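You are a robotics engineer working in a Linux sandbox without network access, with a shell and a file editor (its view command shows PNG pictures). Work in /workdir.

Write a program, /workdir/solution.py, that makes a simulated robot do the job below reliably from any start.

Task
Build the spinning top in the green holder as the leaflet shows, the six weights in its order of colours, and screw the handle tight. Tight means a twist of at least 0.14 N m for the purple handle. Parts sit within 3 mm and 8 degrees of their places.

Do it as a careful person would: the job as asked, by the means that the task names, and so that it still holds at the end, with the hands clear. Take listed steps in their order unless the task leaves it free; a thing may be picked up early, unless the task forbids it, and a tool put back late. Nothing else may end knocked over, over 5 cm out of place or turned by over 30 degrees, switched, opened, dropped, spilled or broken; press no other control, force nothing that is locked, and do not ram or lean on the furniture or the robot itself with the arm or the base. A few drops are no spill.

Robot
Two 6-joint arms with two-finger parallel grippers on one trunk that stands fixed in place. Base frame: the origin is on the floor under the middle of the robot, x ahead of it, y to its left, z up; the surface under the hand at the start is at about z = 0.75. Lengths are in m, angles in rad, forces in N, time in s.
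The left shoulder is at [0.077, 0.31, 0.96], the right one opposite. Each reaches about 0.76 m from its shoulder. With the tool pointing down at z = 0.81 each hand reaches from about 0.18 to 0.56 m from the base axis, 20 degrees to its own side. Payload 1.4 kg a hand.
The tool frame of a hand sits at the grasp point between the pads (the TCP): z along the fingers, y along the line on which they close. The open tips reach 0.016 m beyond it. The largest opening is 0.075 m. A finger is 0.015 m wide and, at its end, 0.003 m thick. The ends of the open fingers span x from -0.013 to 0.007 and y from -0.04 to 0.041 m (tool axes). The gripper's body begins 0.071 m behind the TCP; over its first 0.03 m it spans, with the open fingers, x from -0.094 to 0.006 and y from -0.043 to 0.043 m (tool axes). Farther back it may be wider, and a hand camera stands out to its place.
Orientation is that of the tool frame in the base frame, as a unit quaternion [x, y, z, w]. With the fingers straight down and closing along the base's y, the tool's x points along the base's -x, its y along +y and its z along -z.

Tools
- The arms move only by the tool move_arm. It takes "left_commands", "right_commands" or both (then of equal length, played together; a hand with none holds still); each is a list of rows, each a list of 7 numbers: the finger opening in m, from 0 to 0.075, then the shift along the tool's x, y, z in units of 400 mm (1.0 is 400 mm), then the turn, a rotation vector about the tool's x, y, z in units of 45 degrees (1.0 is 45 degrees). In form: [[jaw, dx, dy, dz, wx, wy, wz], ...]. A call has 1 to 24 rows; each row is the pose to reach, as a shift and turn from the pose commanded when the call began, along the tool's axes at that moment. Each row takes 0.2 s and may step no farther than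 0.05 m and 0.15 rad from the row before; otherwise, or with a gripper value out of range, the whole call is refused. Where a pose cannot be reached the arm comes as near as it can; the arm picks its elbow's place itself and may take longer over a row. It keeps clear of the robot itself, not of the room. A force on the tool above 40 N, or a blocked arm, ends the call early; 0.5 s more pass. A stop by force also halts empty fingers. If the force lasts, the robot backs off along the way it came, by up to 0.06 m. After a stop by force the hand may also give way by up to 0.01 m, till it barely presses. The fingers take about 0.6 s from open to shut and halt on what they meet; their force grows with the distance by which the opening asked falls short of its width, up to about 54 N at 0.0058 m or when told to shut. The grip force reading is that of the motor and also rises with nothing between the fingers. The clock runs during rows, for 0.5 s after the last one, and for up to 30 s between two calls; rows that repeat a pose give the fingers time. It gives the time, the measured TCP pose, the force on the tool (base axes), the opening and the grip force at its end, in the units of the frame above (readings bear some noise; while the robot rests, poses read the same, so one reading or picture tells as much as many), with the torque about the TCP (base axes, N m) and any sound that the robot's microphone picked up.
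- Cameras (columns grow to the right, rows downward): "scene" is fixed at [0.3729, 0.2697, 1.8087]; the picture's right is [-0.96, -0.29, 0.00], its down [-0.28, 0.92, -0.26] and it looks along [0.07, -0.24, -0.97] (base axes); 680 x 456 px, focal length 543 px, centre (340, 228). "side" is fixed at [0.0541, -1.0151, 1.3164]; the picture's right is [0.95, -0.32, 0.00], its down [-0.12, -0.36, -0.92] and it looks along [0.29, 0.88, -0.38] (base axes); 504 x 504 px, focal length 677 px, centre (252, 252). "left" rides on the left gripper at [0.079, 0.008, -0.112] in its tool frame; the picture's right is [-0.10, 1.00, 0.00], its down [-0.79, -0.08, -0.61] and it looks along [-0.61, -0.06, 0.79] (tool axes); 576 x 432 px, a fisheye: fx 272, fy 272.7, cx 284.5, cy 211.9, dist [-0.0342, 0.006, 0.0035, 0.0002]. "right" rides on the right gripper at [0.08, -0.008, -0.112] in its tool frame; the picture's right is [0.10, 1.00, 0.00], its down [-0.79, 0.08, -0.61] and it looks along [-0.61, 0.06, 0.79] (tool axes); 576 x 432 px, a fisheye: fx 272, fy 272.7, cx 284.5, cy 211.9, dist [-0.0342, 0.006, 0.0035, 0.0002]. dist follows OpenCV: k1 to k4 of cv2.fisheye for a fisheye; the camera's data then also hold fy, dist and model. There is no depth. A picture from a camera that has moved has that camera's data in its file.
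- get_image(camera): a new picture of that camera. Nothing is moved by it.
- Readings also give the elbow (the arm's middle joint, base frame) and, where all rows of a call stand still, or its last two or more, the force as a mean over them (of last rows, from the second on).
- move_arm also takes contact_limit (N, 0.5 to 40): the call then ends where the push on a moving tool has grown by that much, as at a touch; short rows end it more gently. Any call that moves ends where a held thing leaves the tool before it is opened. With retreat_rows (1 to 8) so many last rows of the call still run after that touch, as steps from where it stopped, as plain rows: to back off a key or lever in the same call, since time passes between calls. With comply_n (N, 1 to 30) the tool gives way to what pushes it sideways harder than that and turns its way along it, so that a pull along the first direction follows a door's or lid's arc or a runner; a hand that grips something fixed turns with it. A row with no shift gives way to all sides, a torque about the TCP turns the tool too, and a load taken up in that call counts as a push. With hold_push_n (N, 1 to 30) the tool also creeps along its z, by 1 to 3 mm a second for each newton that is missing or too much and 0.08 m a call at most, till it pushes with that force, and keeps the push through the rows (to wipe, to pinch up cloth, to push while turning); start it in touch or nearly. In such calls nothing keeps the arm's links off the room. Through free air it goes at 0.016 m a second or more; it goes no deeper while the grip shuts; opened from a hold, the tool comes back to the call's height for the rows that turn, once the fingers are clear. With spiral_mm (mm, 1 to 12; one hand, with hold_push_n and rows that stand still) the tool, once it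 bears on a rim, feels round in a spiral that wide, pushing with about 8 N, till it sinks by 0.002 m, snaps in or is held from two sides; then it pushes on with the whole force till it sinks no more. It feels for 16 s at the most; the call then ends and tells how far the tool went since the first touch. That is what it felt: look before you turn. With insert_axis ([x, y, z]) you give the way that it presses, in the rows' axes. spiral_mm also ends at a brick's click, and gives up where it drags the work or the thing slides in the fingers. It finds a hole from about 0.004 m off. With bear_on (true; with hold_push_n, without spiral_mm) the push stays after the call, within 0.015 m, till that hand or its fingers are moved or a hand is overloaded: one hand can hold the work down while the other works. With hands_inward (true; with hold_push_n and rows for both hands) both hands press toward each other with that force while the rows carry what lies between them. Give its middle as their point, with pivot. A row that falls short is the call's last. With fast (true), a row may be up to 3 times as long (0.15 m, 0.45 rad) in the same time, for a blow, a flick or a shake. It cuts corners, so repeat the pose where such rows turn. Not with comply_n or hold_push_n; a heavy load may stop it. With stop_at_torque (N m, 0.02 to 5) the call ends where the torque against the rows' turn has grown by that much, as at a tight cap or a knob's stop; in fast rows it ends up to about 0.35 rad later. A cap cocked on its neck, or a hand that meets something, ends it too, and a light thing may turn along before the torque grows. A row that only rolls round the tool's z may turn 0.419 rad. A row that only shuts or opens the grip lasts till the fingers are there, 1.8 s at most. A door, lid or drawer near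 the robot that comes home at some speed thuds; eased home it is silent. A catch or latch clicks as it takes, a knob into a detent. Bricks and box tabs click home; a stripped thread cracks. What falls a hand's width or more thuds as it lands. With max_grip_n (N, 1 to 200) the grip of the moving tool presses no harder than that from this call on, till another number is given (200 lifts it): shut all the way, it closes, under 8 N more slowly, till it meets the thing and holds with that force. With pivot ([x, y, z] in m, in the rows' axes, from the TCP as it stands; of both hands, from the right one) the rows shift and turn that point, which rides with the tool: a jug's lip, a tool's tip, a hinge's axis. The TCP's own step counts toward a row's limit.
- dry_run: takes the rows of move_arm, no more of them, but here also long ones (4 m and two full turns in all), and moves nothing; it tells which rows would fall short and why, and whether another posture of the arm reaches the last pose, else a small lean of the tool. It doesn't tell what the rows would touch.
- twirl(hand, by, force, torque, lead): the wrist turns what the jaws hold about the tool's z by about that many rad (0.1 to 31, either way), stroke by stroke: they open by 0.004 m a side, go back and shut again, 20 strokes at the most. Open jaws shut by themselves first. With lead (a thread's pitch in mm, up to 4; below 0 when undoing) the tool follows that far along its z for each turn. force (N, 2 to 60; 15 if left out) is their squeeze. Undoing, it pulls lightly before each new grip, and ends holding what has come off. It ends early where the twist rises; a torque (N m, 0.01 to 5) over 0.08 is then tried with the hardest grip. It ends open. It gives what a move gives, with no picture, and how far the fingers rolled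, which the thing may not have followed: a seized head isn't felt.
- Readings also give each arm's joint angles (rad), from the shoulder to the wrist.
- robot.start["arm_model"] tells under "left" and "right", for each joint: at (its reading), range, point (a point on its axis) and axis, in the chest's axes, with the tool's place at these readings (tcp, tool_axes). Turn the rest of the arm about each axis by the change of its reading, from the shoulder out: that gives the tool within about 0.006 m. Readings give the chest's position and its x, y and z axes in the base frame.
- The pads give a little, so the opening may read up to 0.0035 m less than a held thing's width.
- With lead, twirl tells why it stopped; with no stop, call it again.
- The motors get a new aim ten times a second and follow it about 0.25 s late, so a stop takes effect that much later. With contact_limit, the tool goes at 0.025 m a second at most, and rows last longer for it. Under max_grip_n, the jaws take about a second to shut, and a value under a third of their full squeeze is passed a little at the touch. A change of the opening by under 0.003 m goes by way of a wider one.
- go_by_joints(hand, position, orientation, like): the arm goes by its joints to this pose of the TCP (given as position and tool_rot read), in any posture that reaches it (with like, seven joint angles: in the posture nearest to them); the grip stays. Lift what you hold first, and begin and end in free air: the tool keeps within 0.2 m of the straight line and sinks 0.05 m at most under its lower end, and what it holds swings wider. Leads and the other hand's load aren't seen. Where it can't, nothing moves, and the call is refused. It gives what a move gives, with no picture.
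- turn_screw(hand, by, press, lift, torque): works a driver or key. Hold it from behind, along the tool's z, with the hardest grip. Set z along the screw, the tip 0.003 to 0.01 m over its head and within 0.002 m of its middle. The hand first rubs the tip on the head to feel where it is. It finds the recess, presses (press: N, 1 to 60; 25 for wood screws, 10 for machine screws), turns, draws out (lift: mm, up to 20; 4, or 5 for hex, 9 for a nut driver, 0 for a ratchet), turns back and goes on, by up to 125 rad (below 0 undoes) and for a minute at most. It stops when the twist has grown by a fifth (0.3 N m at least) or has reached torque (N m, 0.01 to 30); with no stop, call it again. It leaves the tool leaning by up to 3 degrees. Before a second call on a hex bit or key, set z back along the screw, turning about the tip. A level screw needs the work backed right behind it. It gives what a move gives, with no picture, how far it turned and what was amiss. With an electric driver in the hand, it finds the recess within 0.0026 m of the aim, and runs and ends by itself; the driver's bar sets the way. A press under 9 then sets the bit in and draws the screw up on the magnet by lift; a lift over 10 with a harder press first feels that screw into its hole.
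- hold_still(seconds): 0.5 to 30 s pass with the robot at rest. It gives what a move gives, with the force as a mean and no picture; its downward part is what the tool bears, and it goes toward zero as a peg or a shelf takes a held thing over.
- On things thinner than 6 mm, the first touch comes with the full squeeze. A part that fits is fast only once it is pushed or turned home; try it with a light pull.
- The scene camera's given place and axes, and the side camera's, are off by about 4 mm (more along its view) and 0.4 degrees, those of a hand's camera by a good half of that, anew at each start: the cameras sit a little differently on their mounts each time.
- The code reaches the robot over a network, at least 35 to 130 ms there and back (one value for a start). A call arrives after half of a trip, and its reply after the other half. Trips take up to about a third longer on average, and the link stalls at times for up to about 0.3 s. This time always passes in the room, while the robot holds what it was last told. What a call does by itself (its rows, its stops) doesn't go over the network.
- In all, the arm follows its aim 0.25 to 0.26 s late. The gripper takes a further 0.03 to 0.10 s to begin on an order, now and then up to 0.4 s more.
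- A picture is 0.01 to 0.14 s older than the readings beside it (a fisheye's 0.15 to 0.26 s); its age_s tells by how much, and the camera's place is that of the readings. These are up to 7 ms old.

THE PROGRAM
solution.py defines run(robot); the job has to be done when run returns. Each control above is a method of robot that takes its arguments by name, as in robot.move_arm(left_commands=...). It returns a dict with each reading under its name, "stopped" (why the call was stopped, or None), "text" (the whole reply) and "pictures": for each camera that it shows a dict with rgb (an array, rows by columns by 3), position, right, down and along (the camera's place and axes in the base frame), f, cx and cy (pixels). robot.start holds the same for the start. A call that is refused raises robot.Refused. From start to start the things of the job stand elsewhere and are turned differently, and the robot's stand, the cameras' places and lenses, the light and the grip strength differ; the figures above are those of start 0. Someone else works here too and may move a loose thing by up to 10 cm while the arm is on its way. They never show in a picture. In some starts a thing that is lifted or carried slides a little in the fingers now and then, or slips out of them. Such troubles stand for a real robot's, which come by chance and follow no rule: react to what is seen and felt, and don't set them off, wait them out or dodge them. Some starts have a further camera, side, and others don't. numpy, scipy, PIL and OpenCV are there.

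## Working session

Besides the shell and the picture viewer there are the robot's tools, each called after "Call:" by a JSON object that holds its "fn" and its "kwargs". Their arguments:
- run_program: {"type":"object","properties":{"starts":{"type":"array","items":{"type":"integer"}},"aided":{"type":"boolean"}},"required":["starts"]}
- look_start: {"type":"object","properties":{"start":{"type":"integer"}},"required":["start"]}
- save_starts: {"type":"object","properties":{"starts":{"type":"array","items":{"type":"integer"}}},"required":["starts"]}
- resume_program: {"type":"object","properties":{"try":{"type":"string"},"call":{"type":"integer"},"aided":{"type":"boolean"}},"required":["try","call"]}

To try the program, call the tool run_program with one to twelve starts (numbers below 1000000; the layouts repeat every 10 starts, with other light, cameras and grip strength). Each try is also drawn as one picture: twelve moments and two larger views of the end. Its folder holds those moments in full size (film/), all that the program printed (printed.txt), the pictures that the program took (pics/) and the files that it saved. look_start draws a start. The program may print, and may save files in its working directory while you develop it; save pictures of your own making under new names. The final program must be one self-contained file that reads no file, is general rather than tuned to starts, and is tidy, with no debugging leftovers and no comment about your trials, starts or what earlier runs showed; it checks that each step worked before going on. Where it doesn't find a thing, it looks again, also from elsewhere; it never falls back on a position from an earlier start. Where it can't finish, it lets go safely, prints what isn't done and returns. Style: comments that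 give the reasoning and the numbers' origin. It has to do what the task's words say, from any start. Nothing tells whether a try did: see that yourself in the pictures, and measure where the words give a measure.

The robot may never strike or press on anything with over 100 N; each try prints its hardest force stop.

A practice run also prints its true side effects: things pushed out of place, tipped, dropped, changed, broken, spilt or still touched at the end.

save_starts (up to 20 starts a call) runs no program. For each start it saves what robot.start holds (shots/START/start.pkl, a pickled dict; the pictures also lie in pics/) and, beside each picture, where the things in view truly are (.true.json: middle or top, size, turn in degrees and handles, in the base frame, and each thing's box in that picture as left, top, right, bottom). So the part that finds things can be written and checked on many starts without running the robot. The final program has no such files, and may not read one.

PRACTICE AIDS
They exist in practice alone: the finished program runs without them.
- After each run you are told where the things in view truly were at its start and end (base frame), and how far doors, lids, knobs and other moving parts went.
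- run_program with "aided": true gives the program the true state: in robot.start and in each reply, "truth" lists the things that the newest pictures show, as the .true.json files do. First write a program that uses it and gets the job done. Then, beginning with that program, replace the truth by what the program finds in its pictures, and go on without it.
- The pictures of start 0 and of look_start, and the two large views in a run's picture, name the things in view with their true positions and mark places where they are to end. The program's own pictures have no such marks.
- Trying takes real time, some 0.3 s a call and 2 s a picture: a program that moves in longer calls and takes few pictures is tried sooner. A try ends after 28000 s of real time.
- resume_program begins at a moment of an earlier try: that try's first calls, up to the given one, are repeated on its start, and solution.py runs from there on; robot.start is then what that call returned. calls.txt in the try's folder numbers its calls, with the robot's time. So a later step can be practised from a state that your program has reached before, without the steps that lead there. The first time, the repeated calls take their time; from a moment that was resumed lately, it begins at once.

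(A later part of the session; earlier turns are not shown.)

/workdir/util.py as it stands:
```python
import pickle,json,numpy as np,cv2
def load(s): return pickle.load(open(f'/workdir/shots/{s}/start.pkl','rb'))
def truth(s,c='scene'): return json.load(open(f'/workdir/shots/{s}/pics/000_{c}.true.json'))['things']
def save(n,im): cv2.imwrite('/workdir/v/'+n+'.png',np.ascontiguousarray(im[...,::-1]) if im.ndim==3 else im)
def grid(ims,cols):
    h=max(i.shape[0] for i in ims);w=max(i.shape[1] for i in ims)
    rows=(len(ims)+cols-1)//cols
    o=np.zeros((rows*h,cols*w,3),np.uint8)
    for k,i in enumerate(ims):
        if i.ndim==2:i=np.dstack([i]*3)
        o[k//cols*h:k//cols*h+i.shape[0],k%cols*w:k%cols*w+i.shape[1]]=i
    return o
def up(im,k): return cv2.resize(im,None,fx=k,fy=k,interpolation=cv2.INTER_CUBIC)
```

```bash
cd /workdir && cat src/p20_camera.py; cat src/x_dev.py build.sh show.sh ed.py
```

```text
# ---------------------------------------------------------------- cameras and their true poses

def sample(image, uv):
    """Bilinear values of a float32 image at pixel positions of any shape."""
    flat = np.asarray(uv, np.float32).reshape(-1, 2)
    grid = np.vstack([flat, np.zeros((256 - len(flat) % 256, 2), np.float32)]).reshape(-1, 256, 2)
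    out = cv2.remap(image, grid, None, cv2.INTER_LINEAR, borderMode=cv2.BORDER_REPLICATE)
    return out.reshape((-1,) + image.shape[2:])[:len(flat)].reshape(np.shape(uv)[:-1] + image.shape[2:])


# Hue from and to in degrees, least saturation and least value against the table's. Under all lights
# the parts' hues lie near red 0, orange 20, yellow 47, green 140, blue 221 and purple 250.
HUES = {"red": (-22, 10, 0.28, 0.3), "orange": (10, 33, 0.5, 0.2), "yellow": (36, 62, 0.4, 0.3),
        "green": (105, 175, 0.28, 0.05), "blue": (208, 235, 0.36, 0.2), "purple": (238, 285, 0.28, 0.12),
        "olive": (60, 150, 0.12, 0.02)}
# A finger's wedge at several z of the tool: the x of its sloping back, and its thickness.
FINGER = np.array([(-62, -96, 27), (-47, -94, 27), (-37, -60, 21), (-22, -38, 12), (-14, -31, 8), (3, -15, 4.5),
                   (15.5, -4, 3)]).T * MM
GAMMA = 2.2  # The usual tone curve of a camera.
PAD = np.array([0, 0, 8 * MM])  # The middle of the pads' ends, in the tool frame.


def level_grid(z, step):
    """Points on a level all over what the hands can reach in front of the robot."""
    x, y = np.meshgrid(np.arange(0.12, 0.84, step), np.arange(-0.46, 0.5, step))
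    return np.dstack([x, y, np.full_like(x, z)])


def stressed(rgb):
    """Colours with hue stressed over brightness, so that edges of parts outdo those of shadows."""
    return 1.3 * rgb - 0.7 * rgb.mean(-1, keepdims=True)


def edge_directions(image):
    """Cosine and sine of twice each pixel's gradient angle, fading out where there is only noise."""
    gx, gy = cv2.Sobel(image, -1, 1, 0) / 8, cv2.Sobel(image, -1, 0, 1) / 8
    xx, yy, xy = (gx * gx).sum(2), (gy * gy).sum(2), (gx * gy).sum(2)
    level = 0.5 * (xx + yy + cv2.dilate(xx + yy, np.ones((3, 3)))) + 2.0 ** 2
    return np.dstack([xx - yy, 2 * xy]) / level[..., None]


class Camera:
    """A picture with its lens. T is the camera's pose: x right, y down, z along its view."""

    def __init__(self, picture):
        self.rgb = np.asarray(picture["rgb"])
        self.h, self.w = self.rgb.shape[:2]
        axes = np.array([picture["right"], picture["down"], picture["along"]], float).T
        self.T = pose(Rotation.from_matrix(axes).as_matrix(), picture["position"])
        self.f = np.array([picture["f"], picture.get("fy", picture["f"])], float)
        self.c = np.array([picture["cx"], picture["cy"]], float)
        self.fisheye = picture.get("model") == "fisheye"
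        self.k = np.array(picture["dist"], float) if self.fisheye else None
        self.mount, self.jaw = None, None  # For a hand's camera: its pose in the tool frame, and the opening.

    def bend(self, angle):
        s = angle * angle
        return 1 + s * (self.k[0] + s * (self.k[1] + s * (self.k[2] + s * self.k[3])))

    def project(self, points):
        X = (np.asarray(points, float) - self.T[:3, 3]) @ self.T[:3, :3]
        if not self.fisheye:
            return X[..., :2] / np.maximum(X[..., 2:], MM) * self.f + self.c
        r = np.hypot(X[..., :1], X[..., 1:2]) + 1e-12
        angle = np.arctan2(r, X[..., 2:])
        return X[..., :2] / r * angle * self.bend(angle) * self.f + self.c

    def rays(self, uv):
        m = (np.asarray(uv, float) - self.c) / self.f
        if not self.fisheye:
            return unit(np.concatenate([m, np.ones_like(m[..., :1])], -1)) @ self.T[:3, :3].T
        angle = bent = np.linalg.norm(m, axis=-1, keepdims=True)
        for _ in range(6):
            angle = bent / self.bend(angle)
        return np.concatenate([unit(m) * np.sin(angle), np.cos(angle)], -1) @ self.T[:3, :3].T

    def on_level(self, uv, z):
        d = self.rays(uv)
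        return self.T[:3, 3] + d * ((z - self.T[2, 3]) / np.minimum(d[..., 2:], -1e-3))

    def slopes(self, points):
        """The points' pixels and the slopes (n, 2, 3) of these by the points' positions."""
        uv = self.project(points[:, None] + 1e-5 * np.eye(4, 3))
        return uv[:, 3], ((uv[:, :3] - uv[:, 3:]) / 1e-5).transpose(0, 2, 1)

    def covers(self, uv, margin=3):
        inside = (uv >= margin).all(-1) & (uv <= [self.w - 1 - margin, self.h - 1 - margin]).all(-1)
        if self.fisheye:  # Its picture circle is about as wide as the picture.
            inside &= np.linalg.norm(uv - self.c, axis=-1) < self.w / 2 - 6 - margin
        return inside

    def behind_fingers(self, points, margin=1.5 * MM):
        if self.mount is None:
            return np.zeros(len(points), bool)
        eye, p = self.mount[:3, 3], apply(self.mount @ inv(self.T), points)
        ray = p - eye
        hidden = -ray[:, 0] > ray[:, 2] * np.tan(53 * DEG)  # Rays flatter than this meet the gripper's body.
        for z in np.r_[np.arange(-62, 0, 4), np.arange(0, 17.1, 1.7)] * MM:
            x, y = (eye + ray * ((z - eye[2]) / np.maximum(ray[:, 2:], MM)))[:, :2].T
            back, thickness = np.interp(z, FINGER[0], FINGER[1]), np.interp(z, FINGER[0], FINGER[2])
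            out = np.abs(y) - self.jaw / 2
            hidden |= (z < p[:, 2]) & (x > back - margin) & (x < 7 * MM + margin) & (out > -margin) & (out < thickness + margin)
        return hidden

    @cached_property
    def colours(self):
        """For each colour, where the picture shows it. The table in front of the robot serves as white."""
        rgb = cv2.GaussianBlur(self.rgb.astype(np.float32), (0, 0), 0.7)
        uv = self.project(level_grid(TABLE, 10 * MM)[15:-15, 15:-15])
        table = sample(rgb, uv[self.covers(uv)]) if self.covers(uv).sum() > 50 else rgb[::8, ::8].reshape(-1, 3)
        white = np.median(table[table.mean(1) >= 0.6 * np.percentile(table.mean(1), 90)], 0)
        hue, saturation, value = cv2.split(cv2.cvtColor(rgb / (white + 1), cv2.COLOR_RGB2HSV))
        masks = {"dark": value < 0.5, "pale or shaded": (saturation < 0.33) & (value > 0.2)}
        for name, (low, high, least, dark) in HUES.items():
            tinted = ((hue - low) % 360 < high - low) & (saturation > least)
            masks[name], masks[name + " or shaded"] = tinted & (value > dark), tinted & (value > dark / 3)
        return {name: mask.astype(np.float32) for name, mask in masks.items()}

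    @cached_property
    def contrast(self):
        return stressed(cv2.GaussianBlur(self.rgb.astype(np.float32), (0, 0), 0.7))

    @cached_property
    def light(self):
        """The picture without its tone curve, under which blur would shift every edge toward its dark side."""
        return cv2.GaussianBlur((self.rgb.astype(np.float32) / 255) ** GAMMA, (0, 0), 0.7)

    @cached_property
    def grain(self):
        return edge_directions(self.contrast)

    def same_as(self, other):
        """Whether another picture shows the same, but for grain and brightness."""
        a, b = (np.log(cv2.GaussianBlur(each.rgb[:self.h // 2].mean(2), (0, 0), 1.5) + 20) for each in (self, other))
        return (np.abs(a - b - np.median(a - b)) > 0.15).mean() < 0.005

    def shrink(self):
        """Frees what was derived from the picture."""
        for name in ("colours", "contrast", "light", "grain"):
            self.__dict__.pop(name, None)

    def specks(self):
        """Pixels of small dark spots on even, light ground: the stains of the table top."""
        rgb = cv2.GaussianBlur(self.rgb.astype(np.float32), (0, 0), 1.0)
        grey = np.log(rgb.mean(2) + 4)
        spot = cv2.GaussianBlur(grey, (0, 0), 2.6) - cv2.GaussianBlur(grey, (0, 0), 0.6)
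        grain = cv2.medianBlur(np.clip(np.abs(spot) * 4000, 0, 255).astype(np.uint8), 25) / 4000 * 1.48
        v, u = np.nonzero((spot == cv2.dilate(spot, np.ones((7, 7)))) & (spot > np.maximum(4.5 * grain, 0.012)))
        keep = self.covers(np.c_[u, v], 8)
        u, v = u[keep], v[keep]
        around = np.c_[u, v][:, None] + (7 if self.fisheye else 5) * heading(np.arange(20) * np.pi / 10)[:, :2]
        ring, colour = sample(grey, around), sample(rgb, around)
        ground = (ring + np.roll(ring, 10, 1)) / 2  # Opposite pairs cancel the slope of a soft shadow.
        keep = ((np.ptp(ground, axis=1) < 0.6 * (ground.mean(1) - grey[v, u]) + 0.01) & (np.ptp(ring, axis=1) < 0.3)
                & ((np.ptp(colour, axis=2) / (colour.max(2) + 1)).max(1) < 0.45)
                & (colour.mean((1, 2)) > 0.33 * np.percentile(rgb[::8, ::8].mean(2), 90)))
        u, v = u[keep], v[keep]
        return np.c_[u + summit(spot[v, u - 1], spot[v, u], spot[v, u + 1]),
                     v + summit(spot[v - 1, u], spot[v, u], spot[v + 1, u])]


def summit(before, at, after):
    """Where the parabola through three samples peaks, counted from the middle one."""
    return (before - after) / (2 * np.minimum(before + after - 2 * at, -1e-9))


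class Shot:
    """One picture in the survey: which specks it shows, and where the readings say it was taken."""

    PLAY = 0.1 * DEG  # What a joint is off from pose to pose beyond the modelled flaws.

    def __init__(self, camera, chain=None, q=None, read=None, loaded=False):
        self.camera, self.chain, self.q, self.read = camera, chain, q, read
        self.given = camera.T.copy()
        # A hand that touches something bends unread, and then it takes more specks to tell its pose.
        self.play, self.least = (6 * self.PLAY, 7) if loaded else (self.PLAY, 4)
        self.ids, self.uv = np.zeros(0, int), np.zeros((0, 2))

    def expected(self):
        """The camera's expected pose, its slope by the arm's flaws, and the covariance left over."""
        if self.chain is None:  # A fixed camera: about 4 mm, more along its view, and 0.4 degrees.
            spread = np.diag(np.r_[[4 * MM] * 3, [0.4 * DEG] * 3] ** 2)
            spread[:3, :3] += np.outer(self.given[:3, 2], self.given[:3, 2]) * (10 * MM) ** 2
            return self.given, np.zeros((6, 0)), spread
        T, slope = self.chain.true_pose(self.q, self.read, inv(self.read) @ self.given)
        joints = slope[:, :6] * self.play * np.array([1.1, 0.6, 0.6, 0.8, 0.8, 1.1])
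        return T, slope, joints @ joints.T + np.diag(np.r_[[0.15 * MM] * 3, [0.02 * DEG] * 3] ** 2)


class Survey:
    """Finds the cameras' true poses and the arms' flaws from the specks on the table.

    The readings are some degrees off, far more than the parts' play allows. So the specks' places,
    all pictures' poses and both arms' flaws are fitted together (a bundle adjustment).
    """

    def __init__(self, chains):
        self.chains, self.shots = chains, []
        self.places, self.sightings = np.zeros((0, 3)), np.zeros(0, int)
        self.head = 22 * len(chains)
        self.pinned = False  # Once things have been measured in it, the map must not drift as a whole.
        self.adjust()

    def columns(self, shot, ids):
        flaws = [] if shot.chain is None else 22 * self.chains.index(shot.chain) + np.arange(22)
        return np.r_[flaws, (self.head + 2 * ids[:, None] + np.arange(2)).ravel()].astype(int)

    def add(self, shot, pioneer=False):
        """Sets the true pose of the shot's camera; returns how many known specks it shows.

        A picture that shows none is left out, unless it is to break new ground as a pioneer.
        """
        camera = shot.camera
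        camera.T = shot.expected()[0]
        uv = camera.specks()
        if camera.fisheye:  # Farther off it mostly sees things that are not the table.
            uv = uv[np.linalg.norm(camera.on_level(uv, TABLE) - camera.T[:3, 3], axis=1) < 0.55]
        ids, new = self.recognise(shot, uv)
        known = int((ids >= 0).sum())
        if known < shot.least:  # So few may match by chance.
            known, ids[:] = 0, -1
            if not pioneer:
                return 0
        new &= camera.fisheye
        ids[new] = len(self.places) + np.arange(new.sum())
        self.places = np.vstack([self.places, camera.on_level(uv[new], TABLE)])
        self.sightings = np.r_[self.sightings, np.zeros(new.sum(), int)]
        shot.ids, shot.uv = ids[ids >= 0], uv[ids >= 0]
        self.sightings[shot.ids] += 1
        for earlier in self.shots[:-2]:
            earlier.camera.shrink()
        self.shots.append(shot)
        self.forget()
        for _ in range(6):
            if self.adjust() < 1 * MM:
                break
        return known

    def forget(self):
        """A speck that twelve more pictures have not shown again was grain, or not on the table."""
        if len(self.shots) > 12:
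            keep = np.ones(len(self.places), bool)
            old = self.shots[-13].ids
            keep[old] = self.sightings[old] > 1
            number = np.cumsum(keep) - 1
            for shot in self.shots:
                shot.ids, shot.uv = number[shot.ids[keep[shot.ids]]], shot.uv[keep[shot.ids]]
            self.places, self.sightings = self.places[keep], self.sightings[keep]

    def recognise(self, shot, uv):
        """For each spot, the number of the speck that it is (or -1), and whether it is a new one.

        All specks look alike, so pairs of guesses are tried and the shift of the whole pattern
        that most other spots agree with wins.
        """
        camera = shot.camera
        ids, new = np.full(len(uv), -1), np.ones(len(uv), bool)
        shown = np.nonzero(camera.covers(camera.project(self.places), -20))[0]
        if len(shown) < 4 or len(uv) < 4:
            return ids, new
        _, slope, spread = shot.expected()
        at, by_place, by_pose = self.pixel_slopes(camera, shown)
        columns = self.columns(shot, shown)
        by_state = np.hstack([by_pose @ slope, by_place])
        state = self.covariance[np.ix_(columns, columns)]
        doubt = by_state @ state @ by_state.T + by_pose @ spread @ by_pose.T
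        # The eight largest modes move the pattern as a whole; the rest is each speck's own doubt.
        values, vectors = np.linalg.eigh(doubt)
        modes = (vectors[:, -8:] * np.sqrt(np.maximum(values[-8:], 0))).reshape(-1, 2, 8)
        each = np.arange(len(shown))
        whole = doubt.reshape(len(shown), 2, -1, 2)[each, :, each] + 0.35 ** 2 * np.eye(2)
        own = inv(whole - modes @ modes.transpose(0, 2, 1))
        miss = uv[None] - at[:, None]
        speck, spot = np.nonzero(np.einsum("msi,mij,msj->ms", miss, inv(whole), miss) < 25)
        if len(speck) < 4:
            return ids, new
        white = np.linalg.cholesky(own[speck]).transpose(0, 2, 1)
        A, b = white @ modes[speck], (white @ miss[speck, spot][..., None])[..., 0]
        H, g = (A.transpose(0, 2, 1) @ A).reshape(-1, 64), np.einsum("kij,ki->kj", A, b)
        tries = int(np.clip(len(speck) ** 2 / 8, 100, 4000))
        weights = np.zeros((tries, len(speck)))
        weights[np.arange(tries)[:, None], np.random.default_rng(0).integers(len(speck), size=(tries, 2))] = 1
        for tolerance in (10, 6, 4, 3, 3, 3):
            x = np.linalg.solve((weights @ H).reshape(-1, 8, 8) + np.eye(8), (weights @ g)[..., None])[..., 0]
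            error = (((x @ A.reshape(-1, 8).T).reshape(tries, -1, 2) - b) ** 2).sum(2)
            weights = np.maximum(1 - error / tolerance ** 2, 0) ** 2
        best = (np.maximum(9 - error, 0).sum(1) - 0.5 * (x ** 2).sum(1)).argmax()
        miss -= (modes @ x[best])[:, None]
        error = np.einsum("msi,mij,msj->ms", miss, own, miss)
        nearest = error.argmin(0)
        same = (error.min(0) < 12) & (error.argmin(1)[nearest] == np.arange(len(uv)))
        ids[same] = shown[nearest[same]]
        return ids, error.min(0) > 50

    def pixel_slopes(self, camera, ids):
        """Pixels of specks, and their slopes by the specks' places and by a nudge of the camera."""
        at, D = camera.slopes(self.places[ids])
        by_pose = np.concatenate([-D, np.cross(D, (self.places[ids] - camera.T[:3, 3])[:, None])], -1)
        by_place = np.zeros((len(ids), 2, len(ids), 2))
        by_place[np.arange(len(ids)), :, np.arange(len(ids))] = D[:, :, :2]
        return at, by_place.reshape(2 * len(ids), 2 * len(ids)), by_pose.reshape(-1, 6)

    def adjust(self):
        """One Gauss-Newton step, with each picture's pose eliminated; returns the largest shift."""
        size = self.head + 2 * len(self.places)
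        H, g, later = np.eye(size), np.zeros(size), []
        for i, chain in enumerate(self.chains):
            part = slice(22 * i, 22 * i + 22)
            H[part, part], g[part] = chain.prior, -chain.prior @ chain.flaw
        for shot in self.shots:
            T, slope, spread = shot.expected()
            at, by_place, by_pose = self.pixel_slopes(shot.camera, shot.ids)
            miss = (shot.uv - at).ravel()
            # A spot is good to 0.2 px. It counts less the worse it fits once the pose has followed.
            rest = miss - by_pose @ np.linalg.solve(by_pose.T @ by_pose + np.eye(6), by_pose.T @ miss)
            rest = (rest.reshape(-1, 2) ** 2).sum(1)
            weight = np.repeat(1 / 0.2 / np.sqrt(1 + (rest / 0.6 ** 2) ** 2), 2)
            white = np.linalg.cholesky(inv(spread)).T
            A = np.block([[by_pose * weight[:, None], np.zeros((len(miss), slope.shape[1])), by_place * weight[:, None]],
                          [white, -white @ slope, np.zeros((6, by_place.shape[1]))]])
            Hs, gs = A.T @ A, A.T @ np.r_[miss * weight, white @ gap(T, shot.camera.T)]
            follow = np.linalg.solve(Hs[:6, :6], np.c_[Hs[:6, 6:], gs[:6]])
            columns = self.columns(shot, shot.ids)
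            H[np.ix_(columns, columns)] += Hs[6:, 6:] - Hs[6:, :6] @ follow[:, :-1]
            g[columns] += gs[6:] - Hs[6:, :6] @ follow[:, -1]
            later.append((shot.camera, columns, follow))
        if self.pinned:
            share = (self.sightings / self.sightings.sum())[:, None]
            around = np.cross(UP, self.places - (share * self.places).sum(0)) / 0.2
            drift = np.array([(share * way)[:, :2].ravel() for way in (*np.eye(3)[:2], around)]) / (0.05 * MM)
            H[self.head:, self.head:] += drift.T @ drift
        self.covariance = inv(H)
        x = self.covariance @ g
        for i, chain in enumerate(self.chains):
            chain.flaw += x[22 * i:22 * i + 22]
        self.places[:, :2] += x[self.head:].reshape(-1, 2)
        largest = 0.0
        for camera, columns, follow in later:
            step = follow[:, -1] - follow[:, :-1] @ x[columns]
            camera.T = nudged(camera.T, step)
            largest = max(largest, np.linalg.norm(step[:3]) + 0.3 * np.linalg.norm(step[3:]))
        return largest




# ================================================================ dev shim
import pickle, sys, types, traceback, time
np.set_printoptions(precision=1, suppress=True, linewidth=220)
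DEV = SimpleNamespace(calls=0, truth=[], log=[], looks=[], t=0, job=None, out=open('full.txt', 'w'))
LIMIT = 760
def mmdeg(x): return np.r_[x[:3] / MM, x[3:] / DEG]
def dbg(*a, level=1):
    text = ' '.join('[' + ' '.join('%.1f' % v for v in x.ravel()) + ']' if isinstance(x, np.ndarray) else str(x) for x in a)
    DEV.out.write('%d%s%s\n' % (DEV.calls, ' ' if level <= 1 else '~', text)); DEV.out.flush()
    if level <= 0: print(text)
def versus(thing):
    if thing.T is None: return 'none'
    tr = [t for t in DEV.truth if t['name'] == thing.name]
    p = apply(thing.T, thing.shape.middle)
    if not tr: return 'at(%.0f %.0f %.0f)t%.1f' % (*(p / MM), tilt_of(thing.T) / DEG)
    t = min(tr, key=lambda t: np.linalg.norm(p - t['centre']))
    return 'err(%.1f %.1f %.1f)z%.0f t%.1f/%d' % (*((p - t['centre']) / MM), t['centre'][2] / MM, tilt_of(thing.T) / DEG, t['tilt'])
def handle_truth():
    d = {t['name']: t for t in DEV.truth}
    return (d['purple handle']['centre'][2], d['purple handle']['yaw'] - d['orange cone']['yaw']) if 'purple handle' in d and 'orange cone' in d else ''
class Proxy:
    def __init__(s, robot): s.r = robot; s.start = robot.start; s.Refused = robot.Refused
    def __getattr__(s, name):
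        def call(**kw):
            assert DEV.calls < LIMIT, 'call limit'
            r = getattr(s.r, name)(**kw); DEV.calls += 1; DEV.t = r.get('t', DEV.t)
            if name == 'get_image' and 'truth' in r: DEV.truth = r['truth']
            DEV.log.append((DEV.calls, name, {k: v for k, v in kw.items() if not k.endswith('commands')}, {k: v for k, v in r.items() if k != 'pictures'}))
            odd = [x for x in r.get('text', '').split('\n') if name != 'get_image' and x and not x.startswith(('left_', 'right_', 'chest', 't:', 'left joints', 'right joints', 'truth', 'stops so far'))]
            if odd: dbg('  !', name, str(odd)[:400])
            return r
        return call
SHAPES = {k: v for k, v in globals().items() if isinstance(v, Shape)}
_m = sys.modules['sol'] = types.ModuleType('sol')
for _k, _v in list(globals().items()):
    if isinstance(_v, type) and _v.__module__ == Shape.__module__ and _v is not Shape: _v.__module__ = 'sol'; setattr(_m, _k, _v)
class Pick(pickle.Pickler):
    def persistent_id(s, o):
        if isinstance(o, Shape): return [k for k, v in SHAPES.items() if v is o][0]
        if isinstance(o, Proxy): return 'robot'
        if isinstance(o, np.ndarray) and o.ndim >= 2 and o.shape[0] > 400 and o.shape[1] > 400 and o.shape[0] != o.shape[1]: return 'none'
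def checkpoint(job, name):
    dbg('CHECKPOINT', name, 't=%.0f cpu=%.0f' % (DEV.t, time.process_time()), level=2)
    with open('cp%d.pkl' % DEV.calls, 'wb') as f: Pick(f).dump(job)
_look = Arm.look
def look(self, survey):
    c = _look(self, survey)
    DEV.looks.append(dict(call=DEV.calls, side=self.side, T=c.T.copy(), mount=c.mount, jaw=c.jaw, tool=self.tool, hold=self.hold, held=None if self.held is None else DEV.job.things.index(self.held),
                          things=[(t.name, None if t.T is None else t.T.copy(), t.built_in) for t in DEV.job.things], truth=DEV.truth, q=self.q, read=self.read, known=c.known))
    return c
Arm.look = look
def run(robot):
    robot = Proxy(robot)
    if RESUME:
        class Un(pickle.Unpickler):
            def persistent_load(s, k): return robot if k == 'robot' else SHAPES.get(k)
        job = Un(open(RESUME, 'rb')).load(); DEV.calls = int(RESUME.split('cp')[-1][:-4])
    else:
        job = Job(robot)
    DEV.job = job
    try:
        experiment(job) if 'experiment' in globals() else job.build()
    except Exception:
        dbg(traceback.format_exc().replace('\n', '\n%d~' % DEV.calls), level=2); dbg(traceback.format_exc()[-150:], level=0)
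    finally:
        pickle.dump((DEV.log, DEV.looks), open('log.pkl', 'wb'))
        dbg('calls', DEV.calls, 't', DEV.t, 'cpu %.0f' % time.process_time(), 'tight', job.tight, level=0)
#!/bin/bash
# ./build.sh final | dev [resume.pkl] [experiment.py]
cd /workdir
if [ "$1" = final ]; then cat src/p*.py | grep -v '#DBG$' > solution.py
else ( cat src/p*.py; echo "RESUME='$2'"; cat src/x_dev.py $3 ) > solution.py; fi
python -m py_compile solution.py && wc -l solution.py
#!/bin/bash
# show.sh run start [from-call] [to-call] [all]
f=$(ls -d /workdir/runs/$(printf %03d $1)_*$2* | head -1)/full.txt
awk -v a=${3:-0} -v b=${4:-99999} -v all=${5:-0} '{n=$1+0} (n>=a && n<=b || n==0 && $1!~/^0/) && (all || $1!~/~/)' $f | cut -c1-${W:-170}
def sub(f,a,b,n=1):
    import glob
    p=glob.glob('/workdir/src/'+f+'*')[0];s=open(p).read()
    assert s.count(a)>=1,('missing',a[:60]); assert n==0 or s.count(a)==n,('count',s.count(a),a[:60])
    open(p,'w').write(s.replace(a,b))
def span(f,a,b,new):
    import glob
    p=glob.glob('/workdir/src/'+f+'*')[0];s=open(p).read()
    i=s.index(a);j=s.index(b,i) if b else len(s)
    open(p,'w').write(s[:i]+new+s[j:])
```

```bash
cd /workdir && cat dev.py | head -80; cat > d1.py <<'E'
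import pickle,glob,numpy as np,collections
W=collections.defaultdict(list)
for d in sorted(glob.glob('runs/01[89]_*')):
    log,looks=pickle.load(open(d+'/log.pkl','rb'))
    hs=[t['centre'] for k in looks for t in k['truth'] if t['name']=='green holder']
    for k in looks:
        if k['held'] is not None: W[k['things'][k['held']][0].split()[-1]].append(k['jaw']*1e3)
    # moved by someone
    last={};ev=[]
    for k in looks:
        for t in k['truth']:
            if 'weight' in t['name']: continue
            p=last.get(t['name'])
            if p and np.linalg.norm(np.subtract(p['centre'],t['centre']))>.02 and abs(p['centre'][2]-t['centre'][2])<.002 and t['centre'][2]<.8 and k['held'] is None: ev.append((k['call'],t['name'],p['yaw'],t['yaw']))
            last[t['name']]=t
    print(d,np.ptp(hs,axis=0),ev)
for n,v in W.items(): print(n,np.percentile(v,[0,5,50,95,100]).round(1))
E
python d1.py
```

```text
import os
os.environ.setdefault('OPENBLAS_NUM_THREADS','1')
from util import *
import glob,time,sys
for _f in sorted(glob.glob('/workdir/src/p*.py')): exec(compile(open(_f).read(),_f,'exec'))
np.set_printoptions(precision=4,suppress=True,linewidth=200)
def log(n,s='*'): return pickle.load(open(sorted(glob.glob(f'/workdir/runs/{n:03d}_start{s}/log.pkl'))[0],'rb'))
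def circ(c,r,z,n=40,yaw=0):
    a=np.linspace(0,2*np.pi,n+1)+yaw;return np.c_[c[0]+r*np.cos(a),c[1]+r*np.sin(a),np.full(n+1,z)]
def poly(im,uv,k,col=(255,0,255)): cv2.polylines(im,[np.round(((uv+.5)*k-.5)*16).astype(np.int32)],False,col,1,cv2.LINE_AA,4)
def rect(v,x0,x1,y0,y1,res,z=0.75):
    X,Y=np.meshgrid(np.arange(x1,x0,-res),np.arange(y1,y0,-res),indexing='ij')
    uv=v.project(np.dstack([X,Y,X*0+z])).astype(np.float32)
    return cv2.remap(v.rgb,uv[...,0],uv[...,1],cv2.INTER_CUBIC)
def rd(r,side): return np.array(r[side+'_joint angles'])[Chain.USED],pose(Rotation.from_quat(r[side+'_tool_rot']).as_matrix(),r[side+'_position'])
def views(s):
    D=pickle.load(open(f'/workdir/ba{s}.pkl','rb'));V=[]
    for d in D[:-1]:
        c=Camera(d['pic']);c.T=d['T'];c.d=d;V.append(c)
    return V,{t['name']:t for t in D[-1]['truth']},D[-1]
def zoom(c,p,half,n=300,ret=False):
    p=np.array(p);z=unit(p-c.T[:3,3]);x=unit(np.cross(z,UP));y=np.cross(z,x)
    a=np.linspace(-half,half,n);X,Y=np.meshgrid(a,a)
    uv=c.project(p+X[...,None]*x+Y[...,None]*y).astype(np.float32)
    im=cv2.remap(c.rgb,uv[...,0],uv[...,1],cv2.INTER_CUBIC)
    def f(P):
        d=P-c.T[:3,3];k=np.linalg.norm(p-c.T[:3,3])/(d@z)
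        return (np.stack([d@x*k,d@y*k],-1)+half)/(2*half)*(n-1)
    return (im,f) if ret else im
def mk(): return [Thing('holder',HOLDER,'green'),Thing('green rotor',ROTOR,'green'),Thing('orange cone',CONE,'orange'),Thing('purple handle',HANDLE,'purple')]+[Thing(c+' weight',WEIGHT,c) for c in ('red','yellow','blue')*2]+[Thing('white ring',RING,'pale'),Thing('clear cover',COVER,'pale')]
def dbg(*a,level=1):
    if level<=1: print(*[np.round(x,1) if isinstance(x,np.ndarray) else x for x in a])
SH={'cone':CONE,'ring':RING,'rotor':ROTOR,'weight':WEIGHT,'cover':COVER,'handle':HANDLE}
def tpose(t):
    sh=SH[t['name'].split()[-1]];R=rotv([0,0,t['yaw']*DEG])@rotv([t['tilt']*DEG,0,0]);return pose(R,np.array(t['centre'])-R@sh.middle)
def rdir(n,s=''): return sorted(glob.glob(f'/workdir/runs/{n:03d}_start{s}*'))[0]
def looks(n,s=''):
    d=rdir(n,s);L,K=pickle.load(open(d+'/log.pkl','rb'))
    G=[c for c,nm,k,r in L if nm=='get_image']
    F=dict(zip(G,sorted(glob.glob(d+'/pics/*.png'),key=lambda f:int(f.split('/')[-1].split('_')[0]))[-len(G):]))
    return {k['call']:SimpleNamespace(file=F[k['call']],**k) for k in K},L
def cam(k):
    p=json.load(open(k.file[:-4]+'.json'));p['rgb']=cv2.imread(k.file)[...,::-1].copy();c=Camera(p);c.T=k.T;c.mount=k.mount;c.jaw=k.jaw;return c
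def thingsof(k):
    o=[]
    for i,(n,T,b) in enumerate(k.things):
        w=n.split();t=Thing(n,dict(SH,holder=HOLDER)[w[1]],'pale' if w[0] in('white','clear') else w[0]);t.T=k.tool@k.hold if i==k.held else T;t.built_in=b;o.append(t)
    return o
def bright(im): return np.clip(im*(215/np.percentile(im,97)),0,255).astype(np.uint8)
def overlay(c,th,p,half,n=400,only=None):
    im,f=zoom(c,p,half,n,True);im=bright(im)
    for t in (th if only is None else only):
        if t.T is None or np.linalg.norm(t.centre-p)>half*3:continue
        P=outline(t.shape,t.T,c,[x for x in th if x is not t])[0]
        for u in f(P):cv2.circle(im,(int(u[0]*16),int(u[1]*16)),8,(255,0,255),-1,cv2.LINE_AA,4)
    return im
import types
SHAPES={k:v for k,v in globals().items() if isinstance(v,Shape)}
def mmdeg(x): return np.r_[x[:3]/MM,x[3:]/DEG]
def versus(t): return ''
def loadjob(n,s,call):
    m=sys.modules['sol']=types.ModuleType('sol');m.__dict__.update({k:v for k,v in globals().items() if isinstance(v,type)})
    class Un(pickle.Unpickler):
        def persistent_load(s,k): return SHAPES.get(k)
    return Un(open(rdir(n,s)+'/cp%d.pkl'%call,'rb')).load()
def rawcam(k):
    p=json.load(open(k.file[:-4]+'.json'));p['rgb']=cv2.imread(k.file)[...,::-1].copy();return Camera(p)
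def surveyviews(n,s):
    K,L=looks(n,s);cp=min(int(f.split('cp')[-1][:-4]) for f in glob.glob(rdir(n,s)+'/cp*.pkl'));job=loadjob(n,s,cp)
    F=[K[c].file for c in K if c<=cp]+sorted(glob.glob(rdir(n,s)+'/pics/*_scene.png'))[1:2]
    V=[sh.camera for sh in job.survey.shots];assert len(V)==len(F),(len(V),len(F))
    for v,f in zip(V,F): v.rgb=cv2.imread(f)[...,::-1].copy();v.shrink()
    return job,VTraceback (most recent call last):
  File "/workdir/d1.py", line 16, in <module>
    print(d,np.ptp(hs,axis=0),ev)
            ~~~~~~^^^^^^^^^^^
    return _methods._ptp(a, axis=axis, out=out, **kwargs)
           ~~~~~~~~~~~~~^^^^^^^^^^^^^^^^^^^^^^^^^^^^^^^^^
    umr_maximum(a, axis, None, out, keepdims),
    ~~~~~~~~~~~^^^^^^^^^^^^^^^^^^^^^^^^^^^^^^
ValueError: zero-size array to reduction operation maximum which has no identity
```

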